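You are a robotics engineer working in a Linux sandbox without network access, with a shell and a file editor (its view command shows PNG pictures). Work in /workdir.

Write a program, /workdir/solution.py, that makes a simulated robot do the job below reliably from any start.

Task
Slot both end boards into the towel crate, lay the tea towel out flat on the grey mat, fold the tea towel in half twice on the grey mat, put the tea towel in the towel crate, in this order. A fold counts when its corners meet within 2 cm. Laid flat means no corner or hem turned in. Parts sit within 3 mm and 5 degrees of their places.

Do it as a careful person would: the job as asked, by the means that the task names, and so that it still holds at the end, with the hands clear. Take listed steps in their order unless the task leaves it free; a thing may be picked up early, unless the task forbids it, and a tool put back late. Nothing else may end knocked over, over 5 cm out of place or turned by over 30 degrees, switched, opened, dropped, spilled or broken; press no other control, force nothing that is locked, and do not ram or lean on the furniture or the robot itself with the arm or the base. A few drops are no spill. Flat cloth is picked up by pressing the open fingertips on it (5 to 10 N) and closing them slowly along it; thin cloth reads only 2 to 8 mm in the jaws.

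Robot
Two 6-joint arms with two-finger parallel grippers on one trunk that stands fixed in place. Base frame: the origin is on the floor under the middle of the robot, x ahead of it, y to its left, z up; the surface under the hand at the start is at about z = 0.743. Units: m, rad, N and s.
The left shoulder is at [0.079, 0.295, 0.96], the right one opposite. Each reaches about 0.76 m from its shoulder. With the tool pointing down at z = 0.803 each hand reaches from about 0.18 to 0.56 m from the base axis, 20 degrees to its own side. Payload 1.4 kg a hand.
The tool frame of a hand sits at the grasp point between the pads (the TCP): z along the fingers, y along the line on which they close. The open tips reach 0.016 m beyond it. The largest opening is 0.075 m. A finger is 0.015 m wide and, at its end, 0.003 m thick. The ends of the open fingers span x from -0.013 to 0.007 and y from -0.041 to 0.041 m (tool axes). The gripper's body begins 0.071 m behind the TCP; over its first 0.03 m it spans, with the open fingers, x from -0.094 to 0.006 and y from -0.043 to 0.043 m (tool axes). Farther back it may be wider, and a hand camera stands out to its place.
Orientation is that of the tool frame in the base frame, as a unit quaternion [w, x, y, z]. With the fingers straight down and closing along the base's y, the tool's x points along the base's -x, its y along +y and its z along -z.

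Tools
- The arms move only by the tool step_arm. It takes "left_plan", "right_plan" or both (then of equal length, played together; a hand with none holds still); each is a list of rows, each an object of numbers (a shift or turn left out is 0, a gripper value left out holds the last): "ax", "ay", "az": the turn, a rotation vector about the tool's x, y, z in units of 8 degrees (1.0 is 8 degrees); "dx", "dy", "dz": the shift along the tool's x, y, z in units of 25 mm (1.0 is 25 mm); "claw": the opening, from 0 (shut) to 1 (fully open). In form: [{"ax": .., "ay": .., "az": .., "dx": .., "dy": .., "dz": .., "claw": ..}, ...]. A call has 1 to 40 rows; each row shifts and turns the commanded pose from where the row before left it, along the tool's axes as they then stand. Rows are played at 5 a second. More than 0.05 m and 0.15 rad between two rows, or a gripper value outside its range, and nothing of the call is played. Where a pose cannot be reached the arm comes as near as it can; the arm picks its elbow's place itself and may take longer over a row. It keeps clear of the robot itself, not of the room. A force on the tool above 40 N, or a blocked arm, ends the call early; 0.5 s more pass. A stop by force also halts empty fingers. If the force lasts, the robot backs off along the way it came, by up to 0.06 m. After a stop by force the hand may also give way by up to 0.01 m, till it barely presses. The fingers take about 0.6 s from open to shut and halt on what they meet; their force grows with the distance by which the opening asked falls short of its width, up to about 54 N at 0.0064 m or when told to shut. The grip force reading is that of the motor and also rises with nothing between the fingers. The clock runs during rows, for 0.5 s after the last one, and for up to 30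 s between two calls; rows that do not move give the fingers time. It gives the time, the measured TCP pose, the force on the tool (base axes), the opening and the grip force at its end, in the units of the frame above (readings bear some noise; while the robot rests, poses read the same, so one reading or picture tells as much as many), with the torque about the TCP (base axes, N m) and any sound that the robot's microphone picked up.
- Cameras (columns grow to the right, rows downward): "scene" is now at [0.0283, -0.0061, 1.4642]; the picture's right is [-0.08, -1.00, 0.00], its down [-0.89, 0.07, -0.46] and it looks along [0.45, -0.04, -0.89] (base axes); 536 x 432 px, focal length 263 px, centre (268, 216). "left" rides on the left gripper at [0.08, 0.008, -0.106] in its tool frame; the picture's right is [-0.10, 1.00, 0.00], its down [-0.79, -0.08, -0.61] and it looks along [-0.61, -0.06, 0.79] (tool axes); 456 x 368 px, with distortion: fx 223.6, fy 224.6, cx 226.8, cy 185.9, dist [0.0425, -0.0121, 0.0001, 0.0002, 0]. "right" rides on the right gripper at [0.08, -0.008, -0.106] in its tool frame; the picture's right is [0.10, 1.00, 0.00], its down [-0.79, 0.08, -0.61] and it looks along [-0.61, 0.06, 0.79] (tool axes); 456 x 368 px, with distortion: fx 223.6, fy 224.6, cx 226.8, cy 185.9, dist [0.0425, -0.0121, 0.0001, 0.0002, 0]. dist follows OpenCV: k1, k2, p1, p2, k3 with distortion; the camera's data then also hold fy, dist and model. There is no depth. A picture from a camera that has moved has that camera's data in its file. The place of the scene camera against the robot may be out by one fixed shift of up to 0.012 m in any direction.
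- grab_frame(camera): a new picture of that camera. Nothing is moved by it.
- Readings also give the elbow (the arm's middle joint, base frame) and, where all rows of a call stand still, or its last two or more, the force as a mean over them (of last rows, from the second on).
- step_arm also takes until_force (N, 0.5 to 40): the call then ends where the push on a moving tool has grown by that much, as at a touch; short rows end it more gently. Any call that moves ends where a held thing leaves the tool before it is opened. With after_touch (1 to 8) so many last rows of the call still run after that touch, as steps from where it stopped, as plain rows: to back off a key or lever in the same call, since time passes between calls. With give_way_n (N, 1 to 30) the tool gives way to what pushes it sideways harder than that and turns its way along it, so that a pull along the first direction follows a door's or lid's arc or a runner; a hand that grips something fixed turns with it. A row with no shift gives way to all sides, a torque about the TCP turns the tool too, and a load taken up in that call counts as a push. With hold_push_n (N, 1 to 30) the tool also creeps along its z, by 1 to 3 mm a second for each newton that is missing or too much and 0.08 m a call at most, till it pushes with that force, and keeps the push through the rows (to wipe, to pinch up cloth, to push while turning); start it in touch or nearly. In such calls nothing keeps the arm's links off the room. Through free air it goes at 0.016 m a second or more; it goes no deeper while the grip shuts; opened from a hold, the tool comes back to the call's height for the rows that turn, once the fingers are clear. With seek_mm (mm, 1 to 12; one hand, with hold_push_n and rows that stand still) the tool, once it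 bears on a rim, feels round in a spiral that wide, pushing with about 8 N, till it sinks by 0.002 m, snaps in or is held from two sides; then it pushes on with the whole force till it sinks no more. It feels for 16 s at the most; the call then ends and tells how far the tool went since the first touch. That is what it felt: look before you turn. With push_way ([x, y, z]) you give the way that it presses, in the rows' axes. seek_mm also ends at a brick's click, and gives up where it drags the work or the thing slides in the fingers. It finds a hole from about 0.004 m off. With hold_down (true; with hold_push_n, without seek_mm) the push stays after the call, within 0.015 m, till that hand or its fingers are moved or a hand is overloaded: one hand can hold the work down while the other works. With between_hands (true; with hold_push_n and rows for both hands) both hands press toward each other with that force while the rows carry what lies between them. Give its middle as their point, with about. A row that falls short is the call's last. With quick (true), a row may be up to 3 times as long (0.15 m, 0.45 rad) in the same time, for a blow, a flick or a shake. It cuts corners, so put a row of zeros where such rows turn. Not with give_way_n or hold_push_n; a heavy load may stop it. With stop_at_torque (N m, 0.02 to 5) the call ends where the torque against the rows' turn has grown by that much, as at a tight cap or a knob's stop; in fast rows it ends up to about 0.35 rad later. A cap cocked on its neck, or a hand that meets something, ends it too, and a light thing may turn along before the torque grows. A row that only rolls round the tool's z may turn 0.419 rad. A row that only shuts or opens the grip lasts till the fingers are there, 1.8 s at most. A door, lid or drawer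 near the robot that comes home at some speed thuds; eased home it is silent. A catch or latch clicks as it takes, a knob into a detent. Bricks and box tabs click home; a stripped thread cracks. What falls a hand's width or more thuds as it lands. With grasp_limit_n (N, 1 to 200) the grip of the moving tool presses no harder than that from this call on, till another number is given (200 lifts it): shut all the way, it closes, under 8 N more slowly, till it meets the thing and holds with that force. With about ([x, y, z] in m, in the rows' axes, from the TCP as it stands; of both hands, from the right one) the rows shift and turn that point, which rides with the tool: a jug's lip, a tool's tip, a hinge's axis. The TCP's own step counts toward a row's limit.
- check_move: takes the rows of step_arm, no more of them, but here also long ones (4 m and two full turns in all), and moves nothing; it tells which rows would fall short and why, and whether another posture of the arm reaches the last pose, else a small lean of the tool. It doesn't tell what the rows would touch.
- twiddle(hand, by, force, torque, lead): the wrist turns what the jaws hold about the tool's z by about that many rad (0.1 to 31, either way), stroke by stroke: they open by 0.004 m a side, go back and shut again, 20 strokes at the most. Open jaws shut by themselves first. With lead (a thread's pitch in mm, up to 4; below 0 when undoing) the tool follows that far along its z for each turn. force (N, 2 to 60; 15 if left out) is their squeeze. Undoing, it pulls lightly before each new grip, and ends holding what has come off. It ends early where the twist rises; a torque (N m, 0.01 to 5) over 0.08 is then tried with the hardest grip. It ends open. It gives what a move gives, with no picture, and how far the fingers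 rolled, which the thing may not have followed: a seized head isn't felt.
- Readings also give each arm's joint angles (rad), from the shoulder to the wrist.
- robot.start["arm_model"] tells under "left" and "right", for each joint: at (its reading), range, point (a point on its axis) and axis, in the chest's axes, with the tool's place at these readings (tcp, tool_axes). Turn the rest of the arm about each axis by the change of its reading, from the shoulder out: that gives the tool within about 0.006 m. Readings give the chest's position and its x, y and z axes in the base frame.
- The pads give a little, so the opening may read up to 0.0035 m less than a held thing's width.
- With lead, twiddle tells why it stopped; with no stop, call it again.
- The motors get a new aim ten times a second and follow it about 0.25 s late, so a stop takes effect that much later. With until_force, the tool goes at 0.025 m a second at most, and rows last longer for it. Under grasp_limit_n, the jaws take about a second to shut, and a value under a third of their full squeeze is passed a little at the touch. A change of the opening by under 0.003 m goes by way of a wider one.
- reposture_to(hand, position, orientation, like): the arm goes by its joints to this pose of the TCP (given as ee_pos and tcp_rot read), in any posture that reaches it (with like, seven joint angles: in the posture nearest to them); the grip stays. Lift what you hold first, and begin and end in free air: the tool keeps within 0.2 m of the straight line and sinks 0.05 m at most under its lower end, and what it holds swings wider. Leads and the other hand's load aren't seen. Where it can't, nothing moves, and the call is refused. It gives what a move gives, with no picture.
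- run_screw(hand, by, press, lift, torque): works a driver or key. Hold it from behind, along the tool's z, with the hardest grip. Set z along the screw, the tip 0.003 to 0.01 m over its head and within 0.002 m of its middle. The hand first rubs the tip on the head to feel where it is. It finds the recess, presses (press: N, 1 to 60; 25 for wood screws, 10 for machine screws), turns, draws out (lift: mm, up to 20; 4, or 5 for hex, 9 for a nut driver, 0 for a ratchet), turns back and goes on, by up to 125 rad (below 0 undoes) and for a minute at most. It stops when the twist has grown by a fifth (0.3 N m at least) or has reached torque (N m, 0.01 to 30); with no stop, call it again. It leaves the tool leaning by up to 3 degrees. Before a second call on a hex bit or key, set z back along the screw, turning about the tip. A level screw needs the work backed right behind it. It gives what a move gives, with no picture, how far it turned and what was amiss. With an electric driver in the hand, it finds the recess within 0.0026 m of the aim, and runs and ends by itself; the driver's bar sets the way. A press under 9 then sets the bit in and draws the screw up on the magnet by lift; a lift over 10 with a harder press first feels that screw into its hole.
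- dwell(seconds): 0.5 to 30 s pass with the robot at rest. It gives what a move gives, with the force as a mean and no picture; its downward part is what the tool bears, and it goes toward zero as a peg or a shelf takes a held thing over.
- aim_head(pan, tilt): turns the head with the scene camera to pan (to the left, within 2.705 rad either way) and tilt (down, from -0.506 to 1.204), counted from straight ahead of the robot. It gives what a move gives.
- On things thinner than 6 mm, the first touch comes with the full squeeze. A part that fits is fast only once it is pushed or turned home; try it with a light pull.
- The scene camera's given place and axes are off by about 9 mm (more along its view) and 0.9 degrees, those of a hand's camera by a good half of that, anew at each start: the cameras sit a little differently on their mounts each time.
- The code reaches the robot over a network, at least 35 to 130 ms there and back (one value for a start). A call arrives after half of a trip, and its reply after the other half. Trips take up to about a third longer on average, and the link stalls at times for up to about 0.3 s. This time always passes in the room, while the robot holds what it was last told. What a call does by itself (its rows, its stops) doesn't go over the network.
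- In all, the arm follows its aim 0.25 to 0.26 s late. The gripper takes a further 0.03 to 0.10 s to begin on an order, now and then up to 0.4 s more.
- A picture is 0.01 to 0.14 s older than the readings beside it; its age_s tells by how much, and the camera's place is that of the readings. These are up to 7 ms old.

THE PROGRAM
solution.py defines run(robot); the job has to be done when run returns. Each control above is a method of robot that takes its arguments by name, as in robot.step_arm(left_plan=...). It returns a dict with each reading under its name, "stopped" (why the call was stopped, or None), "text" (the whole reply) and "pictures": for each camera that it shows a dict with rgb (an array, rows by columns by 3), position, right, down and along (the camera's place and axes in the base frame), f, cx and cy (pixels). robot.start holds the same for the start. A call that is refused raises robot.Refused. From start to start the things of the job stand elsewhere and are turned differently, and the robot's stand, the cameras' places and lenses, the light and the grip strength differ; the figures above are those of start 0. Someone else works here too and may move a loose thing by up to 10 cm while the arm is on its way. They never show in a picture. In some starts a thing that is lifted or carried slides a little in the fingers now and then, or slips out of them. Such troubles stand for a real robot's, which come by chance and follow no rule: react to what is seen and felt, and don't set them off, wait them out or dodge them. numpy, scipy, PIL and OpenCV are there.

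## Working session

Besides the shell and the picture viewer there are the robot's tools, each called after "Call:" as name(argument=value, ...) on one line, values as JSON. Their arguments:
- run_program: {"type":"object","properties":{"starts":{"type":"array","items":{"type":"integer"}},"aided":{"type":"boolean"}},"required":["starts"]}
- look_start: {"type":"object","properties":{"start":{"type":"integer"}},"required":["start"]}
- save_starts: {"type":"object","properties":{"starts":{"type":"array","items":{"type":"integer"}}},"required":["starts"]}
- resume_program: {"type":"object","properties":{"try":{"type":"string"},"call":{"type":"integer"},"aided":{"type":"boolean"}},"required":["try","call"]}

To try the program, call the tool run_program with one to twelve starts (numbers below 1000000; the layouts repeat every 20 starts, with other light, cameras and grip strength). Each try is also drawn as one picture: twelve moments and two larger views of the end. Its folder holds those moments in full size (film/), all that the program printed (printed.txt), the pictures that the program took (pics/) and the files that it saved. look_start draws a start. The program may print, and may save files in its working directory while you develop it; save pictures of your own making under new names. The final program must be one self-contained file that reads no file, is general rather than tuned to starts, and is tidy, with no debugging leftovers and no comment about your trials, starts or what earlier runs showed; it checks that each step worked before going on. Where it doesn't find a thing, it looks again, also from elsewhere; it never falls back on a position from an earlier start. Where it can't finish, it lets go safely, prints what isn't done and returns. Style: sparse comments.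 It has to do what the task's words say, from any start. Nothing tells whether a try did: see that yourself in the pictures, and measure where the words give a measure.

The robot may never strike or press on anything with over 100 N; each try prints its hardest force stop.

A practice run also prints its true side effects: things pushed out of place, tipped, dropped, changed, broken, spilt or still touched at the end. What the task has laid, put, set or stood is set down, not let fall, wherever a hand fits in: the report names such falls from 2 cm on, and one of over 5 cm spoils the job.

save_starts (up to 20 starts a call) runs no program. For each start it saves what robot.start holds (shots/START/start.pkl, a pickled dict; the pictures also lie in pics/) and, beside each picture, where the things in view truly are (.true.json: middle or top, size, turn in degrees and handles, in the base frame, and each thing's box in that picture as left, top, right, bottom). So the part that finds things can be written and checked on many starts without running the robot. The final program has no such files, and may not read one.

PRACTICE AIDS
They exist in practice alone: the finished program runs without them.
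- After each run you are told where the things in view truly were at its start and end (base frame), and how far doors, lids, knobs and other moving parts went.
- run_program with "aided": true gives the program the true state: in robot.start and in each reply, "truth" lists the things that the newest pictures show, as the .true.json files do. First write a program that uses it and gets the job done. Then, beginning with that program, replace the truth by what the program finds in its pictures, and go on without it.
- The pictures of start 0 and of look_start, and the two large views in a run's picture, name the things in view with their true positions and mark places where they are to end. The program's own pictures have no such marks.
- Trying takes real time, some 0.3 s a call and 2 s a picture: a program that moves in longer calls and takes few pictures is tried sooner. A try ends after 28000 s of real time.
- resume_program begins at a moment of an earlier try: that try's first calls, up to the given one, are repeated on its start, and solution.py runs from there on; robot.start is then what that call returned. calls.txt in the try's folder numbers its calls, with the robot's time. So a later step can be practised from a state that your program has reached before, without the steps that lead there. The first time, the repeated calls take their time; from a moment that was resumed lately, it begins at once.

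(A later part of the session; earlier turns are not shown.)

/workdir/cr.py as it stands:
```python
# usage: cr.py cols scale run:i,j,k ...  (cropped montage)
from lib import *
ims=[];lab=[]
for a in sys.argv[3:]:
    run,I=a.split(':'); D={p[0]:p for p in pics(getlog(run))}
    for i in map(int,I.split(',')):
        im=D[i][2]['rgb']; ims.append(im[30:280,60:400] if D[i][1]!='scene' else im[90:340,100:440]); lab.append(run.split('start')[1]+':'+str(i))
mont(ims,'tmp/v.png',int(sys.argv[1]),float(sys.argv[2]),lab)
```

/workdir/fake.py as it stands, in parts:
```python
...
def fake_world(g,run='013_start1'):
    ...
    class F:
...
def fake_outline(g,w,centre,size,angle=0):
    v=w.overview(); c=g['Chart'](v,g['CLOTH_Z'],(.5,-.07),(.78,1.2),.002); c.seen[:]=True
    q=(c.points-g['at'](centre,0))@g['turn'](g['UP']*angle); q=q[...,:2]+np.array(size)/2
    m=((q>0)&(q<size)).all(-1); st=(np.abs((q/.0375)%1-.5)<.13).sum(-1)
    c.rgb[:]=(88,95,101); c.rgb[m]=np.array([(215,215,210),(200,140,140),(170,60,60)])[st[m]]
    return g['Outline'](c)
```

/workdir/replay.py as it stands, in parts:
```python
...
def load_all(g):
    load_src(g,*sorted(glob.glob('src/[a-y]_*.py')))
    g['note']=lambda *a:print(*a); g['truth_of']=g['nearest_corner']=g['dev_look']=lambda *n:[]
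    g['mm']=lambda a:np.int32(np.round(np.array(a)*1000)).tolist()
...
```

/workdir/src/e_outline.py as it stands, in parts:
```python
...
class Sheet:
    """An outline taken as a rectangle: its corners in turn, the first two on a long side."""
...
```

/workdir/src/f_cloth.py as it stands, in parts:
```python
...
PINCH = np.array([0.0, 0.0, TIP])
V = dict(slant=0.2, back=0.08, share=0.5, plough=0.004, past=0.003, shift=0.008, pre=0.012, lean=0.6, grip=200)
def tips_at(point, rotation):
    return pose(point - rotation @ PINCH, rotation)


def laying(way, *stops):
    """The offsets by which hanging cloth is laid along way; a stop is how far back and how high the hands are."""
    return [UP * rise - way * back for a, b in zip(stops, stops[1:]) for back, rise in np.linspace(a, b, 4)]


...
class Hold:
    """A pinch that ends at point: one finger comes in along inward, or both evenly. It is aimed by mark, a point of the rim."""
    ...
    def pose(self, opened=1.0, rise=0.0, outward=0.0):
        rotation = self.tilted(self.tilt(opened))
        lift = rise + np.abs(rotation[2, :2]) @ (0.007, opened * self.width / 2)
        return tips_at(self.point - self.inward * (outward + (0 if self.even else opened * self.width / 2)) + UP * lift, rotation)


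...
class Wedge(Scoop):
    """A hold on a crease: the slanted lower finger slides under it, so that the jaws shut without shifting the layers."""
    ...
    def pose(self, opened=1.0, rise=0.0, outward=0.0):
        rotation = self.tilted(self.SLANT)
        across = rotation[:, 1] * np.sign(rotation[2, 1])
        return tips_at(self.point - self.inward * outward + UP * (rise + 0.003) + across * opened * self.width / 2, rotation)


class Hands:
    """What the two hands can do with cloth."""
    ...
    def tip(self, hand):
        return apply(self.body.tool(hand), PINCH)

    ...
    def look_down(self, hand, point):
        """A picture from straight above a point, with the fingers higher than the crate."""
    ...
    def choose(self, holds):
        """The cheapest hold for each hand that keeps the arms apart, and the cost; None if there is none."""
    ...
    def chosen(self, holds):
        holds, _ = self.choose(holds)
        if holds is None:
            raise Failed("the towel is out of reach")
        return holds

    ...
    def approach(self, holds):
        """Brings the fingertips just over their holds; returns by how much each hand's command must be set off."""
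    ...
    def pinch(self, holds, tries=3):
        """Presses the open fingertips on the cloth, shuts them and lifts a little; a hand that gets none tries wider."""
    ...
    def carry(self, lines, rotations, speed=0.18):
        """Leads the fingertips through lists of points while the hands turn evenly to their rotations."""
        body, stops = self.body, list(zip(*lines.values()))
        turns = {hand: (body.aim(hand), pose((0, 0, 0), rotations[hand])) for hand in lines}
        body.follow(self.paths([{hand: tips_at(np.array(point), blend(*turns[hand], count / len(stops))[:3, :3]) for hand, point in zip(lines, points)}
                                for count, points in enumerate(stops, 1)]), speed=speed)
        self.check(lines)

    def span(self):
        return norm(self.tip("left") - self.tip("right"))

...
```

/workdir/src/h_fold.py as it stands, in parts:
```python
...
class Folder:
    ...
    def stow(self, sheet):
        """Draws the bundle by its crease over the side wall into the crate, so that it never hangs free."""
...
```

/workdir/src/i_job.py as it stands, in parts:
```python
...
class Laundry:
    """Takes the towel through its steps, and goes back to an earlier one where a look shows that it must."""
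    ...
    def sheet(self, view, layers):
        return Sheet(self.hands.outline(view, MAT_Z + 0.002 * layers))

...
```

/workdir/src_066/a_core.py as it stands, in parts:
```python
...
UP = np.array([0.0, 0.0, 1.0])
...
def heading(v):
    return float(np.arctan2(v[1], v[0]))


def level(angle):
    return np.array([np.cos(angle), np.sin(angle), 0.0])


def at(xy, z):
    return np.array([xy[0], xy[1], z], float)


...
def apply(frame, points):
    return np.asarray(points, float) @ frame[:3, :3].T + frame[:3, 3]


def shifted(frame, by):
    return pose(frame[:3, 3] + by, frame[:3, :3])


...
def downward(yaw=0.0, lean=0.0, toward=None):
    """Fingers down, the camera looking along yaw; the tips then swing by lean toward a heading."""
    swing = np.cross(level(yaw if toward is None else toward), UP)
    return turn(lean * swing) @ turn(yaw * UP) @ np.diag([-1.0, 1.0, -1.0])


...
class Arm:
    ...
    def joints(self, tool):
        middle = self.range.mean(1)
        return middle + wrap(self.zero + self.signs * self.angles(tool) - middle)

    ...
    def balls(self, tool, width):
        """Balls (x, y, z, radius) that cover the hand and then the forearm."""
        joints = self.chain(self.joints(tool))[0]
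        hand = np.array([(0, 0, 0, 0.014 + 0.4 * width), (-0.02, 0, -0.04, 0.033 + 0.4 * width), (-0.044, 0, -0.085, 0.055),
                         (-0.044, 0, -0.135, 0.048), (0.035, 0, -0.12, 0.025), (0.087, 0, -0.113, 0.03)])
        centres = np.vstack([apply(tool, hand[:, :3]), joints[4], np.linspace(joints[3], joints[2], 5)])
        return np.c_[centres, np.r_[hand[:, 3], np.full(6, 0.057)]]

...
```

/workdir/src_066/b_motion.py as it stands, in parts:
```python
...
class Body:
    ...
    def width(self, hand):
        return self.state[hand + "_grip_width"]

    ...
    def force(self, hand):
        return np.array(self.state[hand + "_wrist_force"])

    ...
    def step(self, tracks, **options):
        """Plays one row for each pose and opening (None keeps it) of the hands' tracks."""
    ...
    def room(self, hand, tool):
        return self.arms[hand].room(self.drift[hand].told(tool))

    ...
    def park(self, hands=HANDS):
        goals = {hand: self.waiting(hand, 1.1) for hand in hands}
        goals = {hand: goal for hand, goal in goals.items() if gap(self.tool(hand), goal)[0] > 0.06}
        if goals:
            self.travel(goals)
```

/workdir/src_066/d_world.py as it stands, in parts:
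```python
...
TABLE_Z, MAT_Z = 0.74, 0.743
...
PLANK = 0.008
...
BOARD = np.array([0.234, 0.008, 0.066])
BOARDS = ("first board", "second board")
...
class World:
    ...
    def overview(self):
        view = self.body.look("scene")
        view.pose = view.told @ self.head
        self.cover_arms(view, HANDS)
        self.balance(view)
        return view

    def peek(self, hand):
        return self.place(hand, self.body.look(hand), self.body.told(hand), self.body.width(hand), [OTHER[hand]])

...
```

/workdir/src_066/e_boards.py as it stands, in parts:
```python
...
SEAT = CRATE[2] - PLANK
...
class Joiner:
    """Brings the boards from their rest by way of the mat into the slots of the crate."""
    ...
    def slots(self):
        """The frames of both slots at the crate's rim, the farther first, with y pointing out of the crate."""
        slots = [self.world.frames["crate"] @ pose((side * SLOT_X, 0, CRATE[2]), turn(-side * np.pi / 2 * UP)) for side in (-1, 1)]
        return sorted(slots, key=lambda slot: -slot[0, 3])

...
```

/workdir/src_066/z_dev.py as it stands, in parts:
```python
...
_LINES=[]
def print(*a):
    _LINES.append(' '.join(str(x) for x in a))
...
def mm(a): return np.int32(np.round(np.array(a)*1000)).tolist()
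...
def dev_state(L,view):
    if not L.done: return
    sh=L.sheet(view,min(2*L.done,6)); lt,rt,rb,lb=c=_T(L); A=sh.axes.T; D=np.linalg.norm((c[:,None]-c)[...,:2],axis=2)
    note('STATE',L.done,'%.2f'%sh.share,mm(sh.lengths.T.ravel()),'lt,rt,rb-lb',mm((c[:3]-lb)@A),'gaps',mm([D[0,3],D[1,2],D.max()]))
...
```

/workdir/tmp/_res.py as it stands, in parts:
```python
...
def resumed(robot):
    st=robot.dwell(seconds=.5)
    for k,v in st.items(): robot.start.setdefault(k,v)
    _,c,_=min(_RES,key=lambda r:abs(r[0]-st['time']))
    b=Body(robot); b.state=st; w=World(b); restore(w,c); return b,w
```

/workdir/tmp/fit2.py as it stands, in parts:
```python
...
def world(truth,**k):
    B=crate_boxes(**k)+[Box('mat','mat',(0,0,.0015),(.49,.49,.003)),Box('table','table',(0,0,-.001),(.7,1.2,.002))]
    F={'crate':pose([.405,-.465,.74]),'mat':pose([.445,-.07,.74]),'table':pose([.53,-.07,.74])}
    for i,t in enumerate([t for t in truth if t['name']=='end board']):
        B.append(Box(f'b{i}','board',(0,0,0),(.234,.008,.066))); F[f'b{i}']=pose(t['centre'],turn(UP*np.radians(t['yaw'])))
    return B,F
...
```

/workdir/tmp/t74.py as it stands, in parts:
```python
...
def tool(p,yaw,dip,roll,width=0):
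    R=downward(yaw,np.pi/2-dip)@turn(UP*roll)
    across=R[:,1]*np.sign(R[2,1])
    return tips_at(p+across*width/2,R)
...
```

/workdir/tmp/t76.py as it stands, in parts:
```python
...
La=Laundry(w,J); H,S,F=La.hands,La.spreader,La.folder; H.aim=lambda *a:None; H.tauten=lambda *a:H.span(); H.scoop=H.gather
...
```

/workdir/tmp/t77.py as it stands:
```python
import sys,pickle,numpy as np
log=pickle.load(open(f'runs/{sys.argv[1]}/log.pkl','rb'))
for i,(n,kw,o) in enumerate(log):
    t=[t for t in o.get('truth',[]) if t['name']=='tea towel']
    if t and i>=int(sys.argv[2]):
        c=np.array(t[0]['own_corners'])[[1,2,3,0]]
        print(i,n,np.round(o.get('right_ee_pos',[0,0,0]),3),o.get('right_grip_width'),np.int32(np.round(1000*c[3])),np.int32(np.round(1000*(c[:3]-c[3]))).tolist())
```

```bash
cd /workdir; cat > tmp/x16.py <<'E'

def stow2(self, sheet, inset, width):
    hands, crate = self.hands, self.world.frames["crate"]
    mark = self.end(sheet, -1)
    hold = hands.chosen({"right": [Hold(mark.point + inset * mark.inward, np.cross(UP, mark.inward), width, mark, even=True)]})["right"]
    hands.pinch({"right": hold})
    print('!',_LINES[-1])
    way = crate[:3, 1] * np.sign(crate[:3, 1] @ (crate[:3, 3] - hold.point))
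    end = at(crate[:3, 3] + way * 0.092, TABLE_Z + PLANK)
    upright = downward(heading(way) + np.pi * (hold.rotation[:, 0] @ way > 0))
    hands.carry({"right": np.linspace(hands.tip("right"), end - way * 0.35 + UP * 0.03, 5)[1:]}, {"right": upright}, 0.08)
    self.world.overview()
    hands.carry({"right": end + laying(way, (0.35, 0.03), (0.33, 0.04), (0.27, 0.075), (0.15, 0.075), (0.07, 0.035), (0.0, 0.014))}, {"right": upright}, 0.07)
    steps = [(0, 0.012, None), (0.002, 0.012, 0.012), (0.004, 0.014, 0.03), (0.004, 0.03, None), (0, 0.05, None), (0, 0.08, None)]
    self.body.step({"right": [(tips_at(end + UP * rise - way * back, upright), width) for back, rise, width in steps]})

def run(robot):
    b,w=resumed(robot); J=Joiner(w); La=Laundry(w,J); H=La.hands; F=La.folder; _IDX[:]=[1,2,3,0]
    def state(done):
        La.done=done; b.park(); v=w.overview(); dev_state(La,v); done and print('!',_LINES[-1]); return La.sheet(v,2*done or 1)
    sh=state(2)
    stow2(F,sh,0.009,0.04); sh=state(3); H.look_down('right',sh.centre)
E
./mkres tmp/x16.py 074_start1:22 067_start1:33; cat tmp/t76.py; cat allp.sh allp2.sh
```

```text
from fake import *
load_all(globals()); note=lambda *a:None; towel_truth=lambda w:(np.zeros((4,3)),0); nearest_corner=lambda *a:''
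L,b,w,goto,R=fake_world(globals(),sys.argv[1]); m=w.frames['mat'][:3,3]; J=Joiner(w)
for p,s in zip(BOARDS,J.slots()): w.frames[p]=shifted(s,UP*(BOARD[2]/2-SEAT))
La=Laundry(w,J); H,S,F=La.hands,La.spreader,La.folder; H.aim=lambda *a:None; H.tauten=lambda *a:H.span(); H.scoop=H.gather
fo=lambda c,*a:Sheet(fake_outline(globals(),w,m[:2]+c[:2],*a))
def dev_look(w,t,*a): pass
for a in sys.argv[2:]:
    V.update(eval('dict(%s)'%a)); print(a); th=V['slant']; A=level(th); l=level(th+np.pi/2); c=A*(.077-V['back'])+(0,.012,0); R.held=.003
    b.park(); F.fold(fo((0,.01),(.308,.438))); b.park(); print('again'); F.fold_again(fo(c,(.154,.438),th)); b.park(); print('unfold'); B=fo(c+.11*l,(.154,.219),th); H.outline=lambda *a:fo(c,(.154,.438),th).outline; S.unfold(B,B.corner(PLACES[0]).point); b.park(); print('stow'); F.stow(B)
    sh=fo((0,.01),(.308,.438))
    for p in (*PLACES,(0,1),(0,-1),(1,0),(-1,0)): b.park(); print(p,S.smooth(Corner(sh.centre+(p*TOWEL/2)@sh.axes,-unit(np.array(p)@sh.axes),0)))
#!/bin/bash
# allp.sh cols scale run [from [to]]
I=$(awk -v a=${4:-0} -v b=${5:-99999} 'BEGIN{}{print}' /dev/null; python3 -c "
import pickle
L=pickle.load(open('runs/$3/log.pkl','rb'))
print(','.join(str(i) for i,(n,k,o) in enumerate(L) if n=='grab_frame' and ${4:-0}<=i<=${5:-99999}))")
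./py cr.py $1 $2 $3:$I
#!/bin/bash
# allp2.sh cols scale from run...
c=$1; s=$2; f=$3; shift 3; A=""
for r in "$@"; do A="$A $r:$(python3 -c "
import pickle
L=pickle.load(open('runs/$r/log.pkl','rb'))
print(','.join(str(i) for i,(n,k,o) in enumerate(L) if n=='grab_frame' and $f<=i))")"; done
./py cr.py $c $s $A
```

Call:
resume_program(try="074_start1", call=297, aided=true)

```text
start 1: the program ran to its end; ended at 603 s after 16 calls; force stops 0; side effects: none; picture: runs/076_start1/film.png
truly, at the start (base frame, m): end board middle [0.223, 0.329, 0.778], turned -82.0 degrees; end board middle [0.273, 0.336, 0.778], turned -82.0 degrees; tea towel middle [0.498, 0.309, 0.759], its own corners [[0.451, 0.386, 0.741], [0.403, 0.274, 0.741], [0.595, 0.3, 0.741], [0.554, 0.376, 0.741]], 24% lying open; grey mat top [0.445, -0.07, 0.743], turned -90.0 degrees; towel crate top [0.405, -0.465, 0.748], turned -90.0 degrees; board rest middle [0.248, 0.332, 0.75], turned -82.0 degrees
truly, at the end (base frame, m): end board middle [0.234, -0.469, 0.781], turned 90.0 degrees; end board middle [0.564, -0.473, 0.781], turned -90.0 degrees; tea towel middle [0.405, -0.459, 0.754], its own corners [[0.481, -0.389, 0.762], [0.487, -0.373, 0.767], [0.494, -0.356, 0.776], [0.491, -0.373, 0.776]], 26% lying open; grey mat top [0.445, -0.07, 0.743], turned -90.0 degrees; towel crate top [0.4, -0.47, 0.748], turned -91.0 degrees; towel crate middle [0.4, -0.47, 0.77], turned -91.0 degrees; board rest middle [0.247, 0.332, 0.75], turned -82.0 degrees
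! [2 569s] STATE 2 0.28 [216, 219, 174, 152] lt,rt,rb-lb [[5, 6], [15, 13], [19, 11]] gaps [8, 4, 22]
! [12 592s] pinch {'right': ([455, -17], -172, 0.052, 0.0, 'c0:206', 0.0021)}
CRASH in aloft
    risen = {hand: self.risen(hand, shifted(tool, (0, SIDE[hand] * aside, 0))) for hand, tool in tools.items()}
                   ~~~~~~~~~~^^^^^^^^^^^^^^^^^^^^^^^^^^^^^^^^^^^^^^^^^^^^^^^^^
  File "solution.py", line 412, in risen
    return self.in_reach(hand, shifted(tool, UP * (CRUISE - tool[2, 3]))) if tool[2, 3] < CRUISE else tool
           ~~~~~~~~~~~~~^^^^^^^^^^^^^^^^^^^^^^^^^^^^^^^^^^^^^^^^^^^^^^^^^
  File "solution.py", line 408, in in_reach
    raise Failed(f"the {hand} hand cannot reach {point.round(2)}")
<run_path>.Failed: the right hand cannot reach [ 0.4  -0.55  0.92]

wall 101 cpu 1
```

```bash
cd /workdir; cat runs/076_start1/out.txt | head -5; python3 tmp/t77.py 076_start1 0; ./allp.sh 3 1.2 076_start1
```

```text
[2 569s] STATE 2 0.28 [216, 219, 174, 152] lt,rt,rb-lb [[5, 6], [15, 13], [19, 11]] gaps [8, 4, 22]
! [2 569s] STATE 2 0.28 [216, 219, 174, 152] lt,rt,rb-lb [[5, 6], [15, 13], [19, 11]] gaps [8, 4, 22]
[7 583s] pinch {'right': ([456, -20], -172, 0.04, 0.0, 'c0:209', 0.0)}
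[12 592s] pinch {'right': ([455, -17], -172, 0.052, 0.0, 'c0:206', 0.0021)}
! [12 592s] pinch {'right': ([455, -17], -172, 0.052, 0.0, 'c0:206', 0.0021)}
0 start [ 0.198 -0.558  0.974] 0.0358 [490 169 744] [[5, 6, 2], [11, 17, 4], [8, 20, 12]]
1 dwell [ 0.198 -0.558  0.974] 0.0358 [490 169 744] [[5, 6, 2], [11, 17, 4], [8, 20, 12]]
2 grab_frame [0 0 0] None [490 169 744] [[5, 6, 2], [11, 17, 4], [8, 20, 12]]
3 step_arm [ 0.455 -0.037  0.81 ] 0.0748 [490 169 744] [[5, 6, 2], [11, 17, 4], [8, 20, 12]]
4 grab_frame [0 0 0] None [490 169 744] [[5, 6, 2], [11, 17, 4], [8, 20, 12]]
5 step_arm [ 0.455 -0.035  0.782] 0.0399 [490 169 744] [[5, 6, 2], [11, 17, 4], [8, 20, 12]]
6 step_arm [ 0.458 -0.034  0.766] 0.0235 [490 169 744] [[5, 6, 2], [11, 17, 4], [8, 20, 12]]
7 step_arm [ 0.457 -0.036  0.768] 0.0 [490 169 744] [[5, 6, 2], [11, 17, 4], [8, 20, 12]]
8 step_arm [ 0.457 -0.035  0.768] 0.04 [490 169 744] [[5, 6, 2], [11, 17, 4], [8, 20, 12]]
9 step_arm [ 0.457 -0.033  0.8  ] 0.0751 [490 169 744] [[5, 6, 2], [11, 17, 4], [8, 20, 12]]
10 grab_frame [0 0 0] None [490 169 744] [[5, 6, 2], [11, 17, 4], [8, 20, 12]]
11 step_arm [ 0.458 -0.031  0.78 ] 0.0521 [490 169 744] [[5, 6, 2], [11, 17, 4], [8, 20, 12]]
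12 step_arm [ 0.454 -0.033  0.768] 0.0021 [493 165 744] [[5, 4, 2], [12, 15, 4], [12, 10, 12]]
13 step_arm [ 0.401 -0.212  0.786] 0.0021 [506 -42 744] [[7, 1, 2], [17, 10, 3], [14, 0, 11]]
14 grab_frame [0 0 0] None [506 -42 744] [[7, 1, 2], [17, 10, 3], [14, 0, 11]]
15 step_arm [ 0.402 -0.556  0.775] 0.0021 [ 481 -388  762] [[6, 15, 6], [12, 32, 17], [9, 15, 16]]
16 step_arm [ 0.398 -0.555  0.837] 0.0296 [ 481 -389  762] [[6, 16, 5], [13, 33, 14], [10, 16, 14]]
```

View /workdir/tmp/v.png

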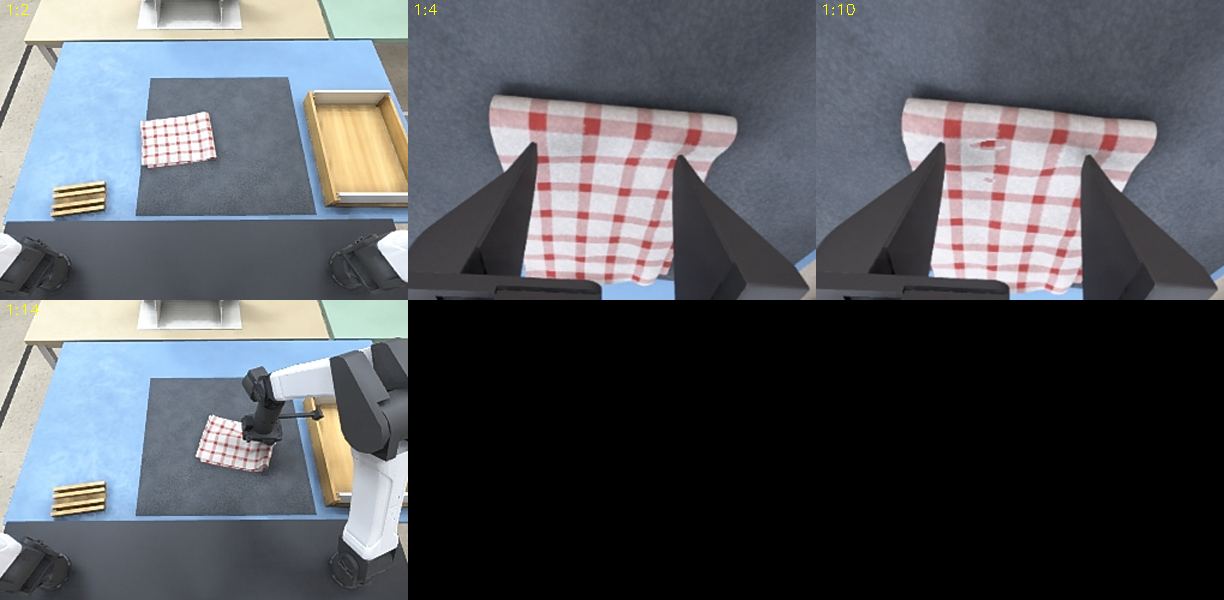

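```bash
cd /workdir; grep -l "STATE 3\|STOW\|stow" runs/*/out.txt | tr '\n' ' '; echo; grep -n "def stow" -A8 src_040/h_fold.py src_043/h_fold.py | cut -c1-200; for f in runs/04[3-9]*/out.txt runs/05*/out.txt runs/06*/out.txt; do awk -v f=$f '/STATE 2/{a=$0} /wedged/{w=$0} /STATE 3/{if(a){print f; print "  " a; print "  " w; print "  " $0; a=""; w=""}}' $f; done | cut -c1-130 | head -80
```

```text
runs/018_start0/out.txt runs/018_start1/out.txt runs/018_start12/out.txt runs/018_start4/out.txt runs/026_start1/out.txt runs/029_start1/out.txt runs/037_start1/out.txt runs/038_start1/out.txt runs/039_start1/out.txt runs/040_start12/out.txt runs/040_start17/out.txt runs/041_start1/out.txt runs/042_start1/out.txt runs/043_start11/out.txt runs/043_start19/out.txt runs/043_start3/out.txt runs/043_start8/out.txt runs/043_start9/out.txt runs/044_start1/out.txt runs/045_start1/out.txt runs/046_start1/out.txt runs/051_start1/out.txt runs/052_start104/out.txt runs/052_start110/out.txt runs/072_start1/out.txt runs/074_start1/out.txt 
src_040/h_fold.py:45:    def stow(self, sheet):
src_040/h_fold.py-46-        """Hangs the bundle from its crease and draws it over the far board, which brushes its open end back, into the crate."""
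src_040/h_fold.py-47-        hands, crate = self.hands, self.world.frames["crate"]
src_040/h_fold.py-48-        crease = min((on_side(sheet, side) for side in sheet.sides[1::2]), key=lambda mark: mark.point[1])
src_040/h_fold.py-49-        hold, depth = hands.chosen({"right": [Scoop(crease, V['layers'])]})["right"], TOWEL[0] / 2 - 0.055
src_040/h_fold.py-50-        hands.scoop("right", hold)
src_040/h_fold.py-51-        way = -crate[:3, 0] * np.sign(crate[0, 0])
src_040/h_fold.py-52-        goal = Hold((0, 0), -way, hold.width)
src_040/h_fold.py-53-        goal.point, goal.rotation = at(crate[:3, 3] + way * 0.105, TABLE_Z + PLANK), downward(heading(way) + np.pi / 2)
--
src_043/h_fold.py:48:    def stow(self, sheet):
src_043/h_fold.py-49-        """Hangs the bundle from its open end, which keeps the corners together, and draws it over the far board into the crate."""
src_043/h_fold.py-50-        hands, crate = self.hands, self.world.frames["crate"]
src_043/h_fold.py-51-        end, corner = self.ends(sheet, V['near'])[1]
src_043/h_fold.py-52-        hold, depth = Scoop(end, V['layers']), TOWEL[0] / 2 - 0.055
src_043/h_fold.py-53-        hold.sides = (1,)
src_043/h_fold.py-54-        hold = hands.chosen({"right": [hold]})["right"]
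src_043/h_fold.py-55-        hands.scoop("right", hold)
src_043/h_fold.py-56-        way = -crate[:3, 0] * np.sign(crate[0, 0])
runs/052_start104/out.txt
  [232 448s] STATE 2 0.26 [210, 227, 168, 153] lt,rt,rb-lb [[-6, 18], [6, 12], [-5, 10]] gaps [19, 10, 19]
  [236 459s] wedged 0.0037 42
  [242 472s] STATE 3 0.26 [213, 218, 163, 153] lt,rt,rb-lb [[-7, 12], [-1, 7], [-19, 11]] gaps [13, 18, 22]
runs/052_start110/out.txt
  [414 825s] STATE 2 0.26 [203, 209, 171, 167] lt,rt,rb-lb [[3, 7], [-35, 1], [-46, 2]] gaps [7, 12, 49]
  [418 836s] wedged 0.0065 43
  [424 850s] STATE 3 0.26 [214, 214, 168, 153] lt,rt,rb-lb [[-7, 11], [-48, 3], [-57, 7]] gaps [13, 9, 57]
```

```bash
cd /workdir; for r in 044_start1 045_start1 046_start1 047_start1 048_start1 049_start1 050_start1 051_start1; do echo == $r; grep -v "gather\|crate " runs/$r/out.txt | cut -c1-190 | tail -9; done
```

```text
== 044_start1
! 2 start 0.26 [215, 221, 172, 158] [[2, 0, -2], [3, 1, 0], [4, 2, 2], [-9, -3, 1]] spread 14
[13 647s] scooped 420 0
[13 647s] scooped [[381, 171, 748], [382, 172, 750], [383, 172, 752], [383, 159, 752]] 0.21
[15 654s] over [[479, -229, 750], [481, -229, 752], [479, -246, 748], [476, -262, 750]] 0.23
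[17 657s] in [[480, -356, 773], [474, -352, 796], [473, -356, 779], [474, -361, 766]] 0.23
! 22 STOWED 0.23 [185, 192, 170, 164] [[1, 5, -5], [5, -1, 17], [0, -2, 1], [-5, -1, -12]] spread 10
== 045_start1
! 2 start 0.26 [216, 222, 169, 159] [[2, 0, -2], [3, 1, 0], [4, 2, 2], [-9, -3, 1]] spread 14
[13 647s] scooped 420 0
[15 653s] over [[476, -194, 750], [477, -194, 752], [476, -211, 749], [473, -227, 750]] 0.23
[17 657s] in [[485, -348, 770], [484, -349, 780], [480, -352, 765], [477, -366, 760]] 0.23
! 21 STOWED 0.27 [213, 224, 173, 163] [[14, 2, -2], [15, 3, 1], [-6, -1, -2], [-23, -4, 2]] spread 38
== 046_start1
! 2 start 0.26 [216, 222, 169, 159] [[2, 0, -2], [3, 1, 0], [4, 2, 2], [-9, -3, 1]] spread 14
[7 651s] pinch {'right': ([401, -47], -160, 0.05, 0.0, 'c3:207', 0.0019)}
[8 651s] pinched [[383, 168, 749], [384, 169, 751], [384, 169, 753], [387, 153, 753]] 0.24
[10 657s] over [[474, -188, 745], [475, -188, 747], [475, -185, 749], [477, -216, 749]] 0.19
[12 660s] in [[448, -337, 811], [460, -339, 810], [477, -336, 817], [484, -356, 788]] 0.19
! 16 STOWED 0.21 [165, 186, 140, 159] [[5, -20, 0], [4, -7, -3], [11, 9, 6], [-21, 18, -1]] spread 46
== 047_start1
! 26 (0.08, 0.25) [410, -75, 988] [512, -63, 796] [[-40, 15, -52], [-64, 35, -52], [-17, 46, 40]] 0.0086
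! 28 (0.27, 0.22) [403, -276, 967] [478, -266, 766] [[-88, 153, -20], [-40, 146, -22], [-1, -11, 33]] 0.0086
! 30 (0.2, 0.19) [402, -347, 938] [469, -329, 756] [[-90, 201, -10], [-23, 173, -9], [-5, 2, 10]] 0.0086
! 32 (0.14, 0.14) [404, -407, 889] [468, -328, 756] [[-88, 192, -8], [-21, 158, -12], [-3, 15, -5]] 0.0086
! 34 (0.08, 0.09) [403, -467, 838] [468, -326, 757] [[-138, 143, -13], [-22, 128, -13], [-2, 12, 14]] 0.0086
! 36 (0.04, 0.04) [402, -505, 788] [482, -318, 785] [[-131, 90, -41], [-17, 64, -41], [-7, -30, 19]] 0.0086
! 38 (0.0, 0.015) [402, -546, 763] [474, -361, 757] [[-126, 36, -6], [-3, 51, -3], [-6, -12, -3]] 0.0086
! 40 let go [402, -517, 822] [473, -361, 757] [[-125, 39, -6], [-2, 54, -1], [-5, -13, -3]] 0.0204
! 42 end [193, -561, 949] [473, -361, 757] [[-125, 39, -6], [-2, 54, -1], [-5, -13, -3]] 0.0204
== 048_start1
! 47 dragged [176, 48] [[0, 1], [-23, 10], [-42, 9]] 0.0039
! 51 let go [183, 48] [[0, 1], [-23, 10], [-41, 9]] 0.0199
! 54 (0.4, 0.025, 0.05, 2) [406, 454] [[0, 1], [-24, 9], [-41, 6]] 0.0199
[58 703s] nip [1.0, -0.007, -0.004] behind 7 -2 0.05 [4.3, -3.2, 2.5]
[59 704s] nip [1.0, -0.007, -0.011] behind 1 -3 0.05 [4.0, -2.2, 3.0]
[61 706s] nip [0.0, 0.02, 0.0] behind -4 18 0.0044 [0.2, 0.2, -1.4]
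! 62 scooped [190, 61] [[-1, 0], [-29, 9], [-51, 6]] 0.0044
! 64 dragged [187, 57] [[-1, 2], [-29, 10], [-51, 7]] 0.0044
! 68 let go [190, 55] [[0, 1], [-27, 9], [-50, 8]] 0.0203
== 049_start1
! 13 dragged [210, 60] [[-1, 2], [-2, 2], [-42, 4]] 0.002
! 17 let go [215, 64] [[-1, 2], [0, 1], [-43, 4]] 0.0199
! 20 (1.05, 0.022, 0.04, 2) [598, 409] [[-1, 2], [0, 1], [-43, 6]] 0.0199
[24 662s] nip [1.0, -0.006, -0.004] behind 6 0 0.04 [4.5, -7.0, 4.9]
[25 663s] nip [1.0, -0.006, -0.01] behind 0 0 0.04 [4.6, -5.5, 3.5]
[27 665s] nip [0.0, 0.02, 0.0] behind -4 18 0.0071 [4.6, -0.8, -2.2]
! 28 scooped [190, 50] [[0, 1], [-3, 1], [-45, 8]] 0.0071
! 30 dragged [184, 43] [[-5, 3], [-8, 2], [-50, 10]] 0.0039
! 34 let go [192, 45] [[-5, 3], [-8, 2], [-50, 9]] 0.02
== 050_start1
CRASH e behind>.003 and lead<.03: lead+=behind; behind=play((1,low,-lead))
                                                         ~~~~^^^^^^^^^^^^^^^
  File "solution.py", line 2050, in play
    b.step({hand:[(shifted(hold.pose(*s),offset),s[0]*hold.width) for s in steps]})
    ~~~~~~^^^^^^^^^^^^^^^^^^^^^^^^^^^^^^^^^^^^^^^^^^^^^^^^^^^^^^^^^^^^^^^^^^^^^^^^^
  File "solution.py", line 368, in step
    raise Halted(reason)
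<run_path>.Halted: stopped in row 1 (right hand): the force on the tool passed its limit at 40 N (the readings are from after the stop); the commanded pose is now the measured one

== 051_start1
! 2 start 0.26 [216, 222, 169, 159] [[2, 0, -2], [3, 1, 0], [4, 2, 2], [-9, -3, 1]] spread 14
[6 643s] wedged 0.0043 44
[7 643s] wedged [[382, 170, 749], [383, 169, 751], [384, 170, 752], [384, 156, 752]] 0.23
[9 646s] before [[453, -17, 750], [455, -20, 750], [456, -20, 752], [452, -33, 752]] 0.21
[11 652s] in [[468, -349, 760], [469, -358, 755], [471, -357, 757], [465, -369, 756]] 0.23
! 15 STOWED 0.25 [200, 212, 152, 154] [[10, -1, 2], [1, 0, -3], [1, 2, -1], [-11, -2, 0]] spread 21
```

```bash
cd /workdir; cat > tmp/t76.py <<'E'
from fake import *
load_all(globals()); note=lambda *a:None; towel_truth=lambda w:(np.zeros((4,3)),0); nearest_corner=lambda *a:''
L,b,w,goto,R=fake_world(globals(),sys.argv[1]); m=w.frames['mat'][:3,3]; J=Joiner(w)
for p,s in zip(BOARDS,J.slots()): w.frames[p]=shifted(s,UP*(BOARD[2]/2-SEAT))
La=Laundry(w,J); H,S,F=La.hands,La.spreader,La.folder; H.aim=lambda *a:None; H.tauten=lambda *a:H.span(); H.scoop=H.gather
fo=lambda c,*a:Sheet(fake_outline(globals(),w,m[:2]+c[:2],*a))
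def dev_look(w,t,*a): pass
th=V['slant']; A=level(th); l=level(th+np.pi/2); c=A*(.077-V['back'])+(0,.012,0); R.held=.003; B=fo(c+.11*l,(.154,.219),th)
E
cat > tmp/t78.py <<'E'
exec(open('tmp/t76.py').read())
b.park()
for s in (.85,1.0,1.1,1.2):
    Wedge.SLANT=s; h=H.choose({'right':[Wedge(F.end(B,-1))]})[0]
    if not h: print(s,None); continue
    h=h['right']; T=h.pose(); a=b.arms['right']
    print(s,np.round(a.joints(T),2),round(a.room(T),2),np.round(a.balls(T,.05)[:,2]-a.balls(T,.05)[:,3]-.743,3), np.round(T[:3,:3],2).tolist())
print(a.range)
E
./py tmp/t78.py 018_start1; grep -v gather runs/049_start1/out.txt | head -12 | cut -c1-150; grep -v gather runs/050_start1/out.txt | head -22 | cut -c1-150;  grep -v gather runs/048_start1/out.txt | grep '^!' | head -22 | cut -c1-150; grep '^!' runs/072_start1/out.txt
```

```text
0.85 [0.28 1.05 1.31 0.69 0.72 0.12] 0.53 [-0.002  0.006  0.033  0.073  0.087  0.077  0.089  0.159  0.192  0.225  0.257  0.29 ] [[-0.98, -0.13, -0.15], [-0.2, 0.65, 0.74], [0.0, 0.75, -0.66]]
1.0 [0.24 1.1  1.29 0.69 0.57 0.07] 0.52 [-0.001  0.001  0.024  0.058  0.073  0.064  0.068  0.139  0.174  0.209  0.244  0.279] [[-0.98, -0.11, -0.17], [-0.2, 0.53, 0.82], [0.0, 0.84, -0.54]]
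1.1 [0.21 1.15 1.27 0.7  0.47 0.03] 0.44 [-0.001 -0.002  0.016  0.046  0.062  0.054  0.052  0.125  0.161  0.197  0.233  0.268] [[-0.98, -0.09, -0.18], [-0.2, 0.44, 0.87], [0.0, 0.89, -0.45]]
1.2 [ 0.19  1.2   1.23  0.73  0.37 -0.02] 0.34 [-0.002 -0.006  0.008  0.033  0.051  0.043  0.035  0.109  0.146  0.182  0.219  0.256] [[-0.98, -0.07, -0.19], [-0.2, 0.36, 0.91], [0.0, 0.93, -0.36]]
[[-2.5831  3.0194]
 [-1.5359  2.0595]
 [ 0.0349  3.0543]
 [-1.5359  1.5359]
 [ 0.0349  3.1067]
 [-2.0595  2.0595]]
! 3 (1.05, 0.022, 0.04, 2) [620, 430] [[1, 0], [2, 2], [-12, -3]] 0.0362
[7 641s] nip [1.0, -0.007, -0.004] behind 4 0 0.04 [7.9, -1.8, 0.2]
[8 642s] nip [1.0, -0.007, -0.008] behind 0 0 0.04 [5.7, -3.8, 1.4]
[10 644s] nip [0.0, 0.02, 0.0] behind -4 19 0.002 [4.8, 0.7, -2.2]
! 11 scooped [194, 57] [[1, 1], [2, 2], [-17, 0]] 0.002
! 13 dragged [210, 60] [[-1, 2], [-2, 2], [-42, 4]] 0.002
! 17 let go [215, 64] [[-1, 2], [0, 1], [-43, 4]] 0.0199
! 20 (1.05, 0.022, 0.04, 2) [598, 409] [[-1, 2], [0, 1], [-43, 6]] 0.0199
[24 662s] nip [1.0, -0.006, -0.004] behind 6 0 0.04 [4.5, -7.0, 4.9]
[25 663s] nip [1.0, -0.006, -0.01] behind 0 0 0.04 [4.6, -5.5, 3.5]
[27 665s] nip [0.0, 0.02, 0.0] behind -4 18 0.0071 [4.6, -0.8, -2.2]
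! 28 scooped [190, 50] [[0, 1], [-3, 1], [-45, 8]] 0.0071
! 3 (0.85, 0.035, 0.05, 2) [620, 430] [[1, 0], [2, 2], [-12, -3]] 0.0362
[7 641s] nip [1.0, -0.007, -0.004] behind -2 0 0.0497 [-0.2, 0.7, 1.3]
[9 643s] nip [0.0, 0.02, 0.0] behind -4 18 0.0038 [1.8, 1.3, -2.2]
! 10 scooped [178, 59] [[-5, 3], [-6, 4], [-19, -1]] 0.0038
! 12 dragged [167, 64] [[-6, 4], [-6, 4], [-19, -1]] 0.0038
! 16 let go [173, 66] [[-6, 4], [-6, 4], [-19, -1]] 0.0198
! 19 (0.85, 0.02, 0.04, 2) [542, 432] [[-6, 4], [-6, 4], [-19, 0]] 0.0198
[23 661s] nip [1.0, -0.006, -0.004] behind 7 0 0.0402 [5.9, -3.2, 1.8]
CRASH e behind>.003 and lead<.03: lead+=behind; behind=play((1,low,-lead))
                                                         ~~~~^^^^^^^^^^^^^^^
  File "solution.py", line 2050, in play
    b.step({hand:[(shifted(hold.pose(*s),offset),s[0]*hold.width) for s in steps]})
    ~~~~~~^^^^^^^^^^^^^^^^^^^^^^^^^^^^^^^^^^^^^^^^^^^^^^^^^^^^^^^^^^^^^^^^^^^^^^^^^
  File "solution.py", line 368, in step
    raise Halted(reason)
<run_path>.Halted: stopped in row 1 (right hand): the force on the tool passed its limit at 40 N (the readings are from after the stop); the commanded

! 3 (0.6, 0.012, 0.035, 2) [620, 430] [[1, 0], [2, 2], [-12, -3]] 0.0362
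! 11 scooped [202, 59] [[0, 1], [-16, 8], [-33, 5]] 0.0034
! 13 dragged [202, 53] [[0, 2], [-22, 11], [-38, 8]] 0.0032
! 17 let go [208, 58] [[0, 2], [-22, 11], [-38, 8]] 0.0202
! 20 (0.85, 0.02, 0.035, 2) [575, 426] [[0, 2], [-22, 11], [-38, 9]] 0.0202
! 28 scooped [189, 58] [[0, 1], [-22, 11], [-38, 9]] 0.004
! 30 dragged [187, 57] [[0, 1], [-23, 10], [-39, 8]] 0.0037
! 34 let go [193, 58] [[0, 1], [-23, 10], [-39, 8]] 0.0199
! 37 (0.85, 0.035, 0.05, 2) [508, 435] [[0, 1], [-23, 10], [-39, 8]] 0.0199
! 45 scooped [177, 58] [[0, 1], [-23, 10], [-38, 8]] 0.004
! 47 dragged [176, 48] [[0, 1], [-23, 10], [-42, 9]] 0.0039
! 51 let go [183, 48] [[0, 1], [-23, 10], [-41, 9]] 0.0199
! 54 (0.4, 0.025, 0.05, 2) [406, 454] [[0, 1], [-24, 9], [-41, 6]] 0.0199
! 62 scooped [190, 61] [[-1, 0], [-29, 9], [-51, 6]] 0.0044
! 64 dragged [187, 57] [[-1, 2], [-29, 10], [-51, 7]] 0.0044
! 68 let go [190, 55] [[0, 1], [-27, 9], [-50, 8]] 0.0203
! [3 530s] STATE 1 0.52 [441, 433, 164, 159] lt,rt,rb-lb [[-1, 3], [-435, 8], [-434, 4]] gaps [3, 4, 435]
! [22 568s] STATE 2 0.29 [216, 253, 178, 161] lt,rt,rb-lb [[1, 2], [0, 0], [-183, -59]] gaps [2, 192, 193]
! [34 597s] STATE 3 0.24 [163, 214, 157, 174] lt,rt,rb-lb [[-3, 1], [-3, 8], [-157, -36]] gaps [3, 160, 161]
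```

```bash
cd /workdir; cat > tmp/x16.py <<'E'

def wedge2(self, hand, hold):
    body, offset, deep = self.body, self.approach({hand: hold})[hand], -hold.DEPTH
    def play(*steps):
        body.step({hand: [(shifted(hold.pose(*step), offset), step[0] * hold.width) for step in steps]}, grasp_limit_n=200)
        self.world.peek(hand); print('!',np.round(steps[-1],3),mm(apply(body.tool(hand),PINCH+(0,-body.width(hand)/2,0))),body.width(hand),body.force(hand))
    play(*((1, rise, 0) for rise in (0.008, 0, -0.005, -0.005, -0.002)))
    for part in np.linspace(0, deep, 9).reshape(3,3): play(*((1, -0.0015, outward) for outward in part))
    play(*((opened, -0.003, deep) for opened in (1, 0.8, 0.6, 0.4, 0.2, 0, 0)))
    play((0, 0.005, deep), (0, 0.02, deep))
Hands.wedge=wedge2
def run(robot):
    b,w=resumed(robot); J=Joiner(w); La=Laundry(w,J); H=La.hands; F=La.folder; _IDX[:]=[1,2,3,0]
    def state(done):
        La.done=done; b.park(); v=w.overview(); dev_state(La,v); done and print('!',_LINES[-1]); return La.sheet(v,2*done or 1)
    sh=state(2); Wedge.SLANT=1.1; V['lean']=0
    F.stow(sh); sh=state(3); H.look_down('right',sh.centre)
E
./mkres tmp/x16.py 074_start1:22 067_start1:33
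```

```text
(no output)
```

Call:
resume_program(try="074_start1", call=297, aided=true)

```text
start 1: the program ran to its end; ended at 600 s after 25 calls; force stops 0; side effects: none; picture: runs/077_start1/film.png
truly, at the start (base frame, m): end board middle [0.223, 0.329, 0.778], turned -82.0 degrees; end board middle [0.273, 0.336, 0.778], turned -82.0 degrees; tea towel middle [0.498, 0.309, 0.759], its own corners [[0.451, 0.386, 0.741], [0.403, 0.274, 0.741], [0.595, 0.3, 0.741], [0.554, 0.376, 0.741]], 24% lying open; grey mat top [0.445, -0.07, 0.743], turned -90.0 degrees; towel crate top [0.405, -0.465, 0.748], turned -90.0 degrees; board rest middle [0.248, 0.332, 0.75], turned -82.0 degrees
truly, at the end (base frame, m): end board middle [0.234, -0.469, 0.781], turned 90.0 degrees; end board middle [0.564, -0.473, 0.781], turned -90.0 degrees; tea towel middle [0.395, -0.467, 0.752], its own corners [[0.471, -0.357, 0.758], [0.473, -0.359, 0.759], [0.469, -0.37, 0.755], [0.465, -0.372, 0.762]], 26% lying open; grey mat top [0.445, -0.07, 0.743], turned -90.0 degrees; towel crate top [0.4, -0.47, 0.748], turned -91.0 degrees; towel crate middle [0.4, -0.47, 0.77], turned -91.0 degrees; board rest middle [0.247, 0.332, 0.75], turned -82.0 degrees
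! [2 569s] STATE 2 0.28 [215, 220, 173, 151] lt,rt,rb-lb [[5, 6], [15, 13], [19, 11]] gaps [8, 4, 22]
! [ 1.    -0.002  0.   ] [459, -40, 747] 0.0499 [-1.7 -0.4  0.1]
! [ 1.    -0.002 -0.013] [459, -29, 746] 0.0499 [-0.4 -0.4  1.4]
! [ 1.    -0.002 -0.032] [456, -9, 746] 0.0499 [ 3.6 -0.9  0.5]
! [ 1.    -0.002 -0.052] [452, 12, 747] 0.0499 [ 3.5  0.8 -0.9]
! [ 0.    -0.003 -0.052] [450, 15, 749] 0.0037 [-4.1 -0.6  2.7]
! [ 0.     0.02  -0.052] [449, 12, 761] 0.0037 [ 2.4  0.8 -0.3]
! [23 597s] STATE 3 0.26 [204, 210, 168, 164] lt,rt,rb-lb [[-2, 2], [-13, -2], [-15, -6]] gaps [3, 4, 16]
wall 82 cpu 1
```

```bash
cd /workdir; python3 tmp/t77.py 077_start1 5 | grep step_arm; ./allp.sh 4 1.0 077_start1 3
```

```text
5 step_arm [ 0.459 -0.056  0.8  ] 0.0499 [490 169 744] [[5, 6, 2], [11, 17, 4], [8, 20, 12]]
6 step_arm [ 0.462 -0.054  0.779] 0.0499 [490 169 744] [[5, 6, 2], [11, 17, 4], [8, 20, 12]]
8 step_arm [ 0.462 -0.043  0.778] 0.0499 [490 169 744] [[5, 6, 2], [11, 17, 4], [8, 20, 12]]
10 step_arm [ 0.459 -0.023  0.778] 0.0499 [490 169 744] [[5, 6, 2], [11, 18, 4], [8, 20, 12]]
12 step_arm [ 0.456 -0.003  0.778] 0.0499 [490 169 744] [[5, 6, 2], [11, 17, 4], [8, 20, 12]]
14 step_arm [ 0.455 -0.01   0.76 ] 0.0037 [490 169 744] [[5, 5, 2], [11, 17, 4], [9, 17, 12]]
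16 step_arm [ 0.454 -0.012  0.773] 0.0037 [490 169 744] [[5, 5, 2], [11, 16, 4], [9, 14, 12]]
18 step_arm [ 0.4   -0.2    0.792] 0.0036 [483 -17 751] [[3, -5, 0], [-3, -12, -2], [-5, -16, 5]]
20 step_arm [ 0.4   -0.544  0.783] 0.0036 [ 471 -357  758] [[2, -2, 1], [-2, -13, -3], [-6, -15, 4]]
21 step_arm [ 0.401 -0.546  0.844] 0.0193 [ 471 -357  758] [[2, -2, 1], [-2, -13, -3], [-6, -15, 4]]
22 step_arm [ 0.198 -0.558  0.975] 0.0193 [ 471 -357  758] [[2, -2, 1], [-2, -13, -3], [-6, -15, 4]]
24 step_arm [ 0.395 -0.505  0.858] 0.0749 [ 471 -357  758] [[2, -2, 1], [-2, -13, -3], [-6, -15, 4]]
```

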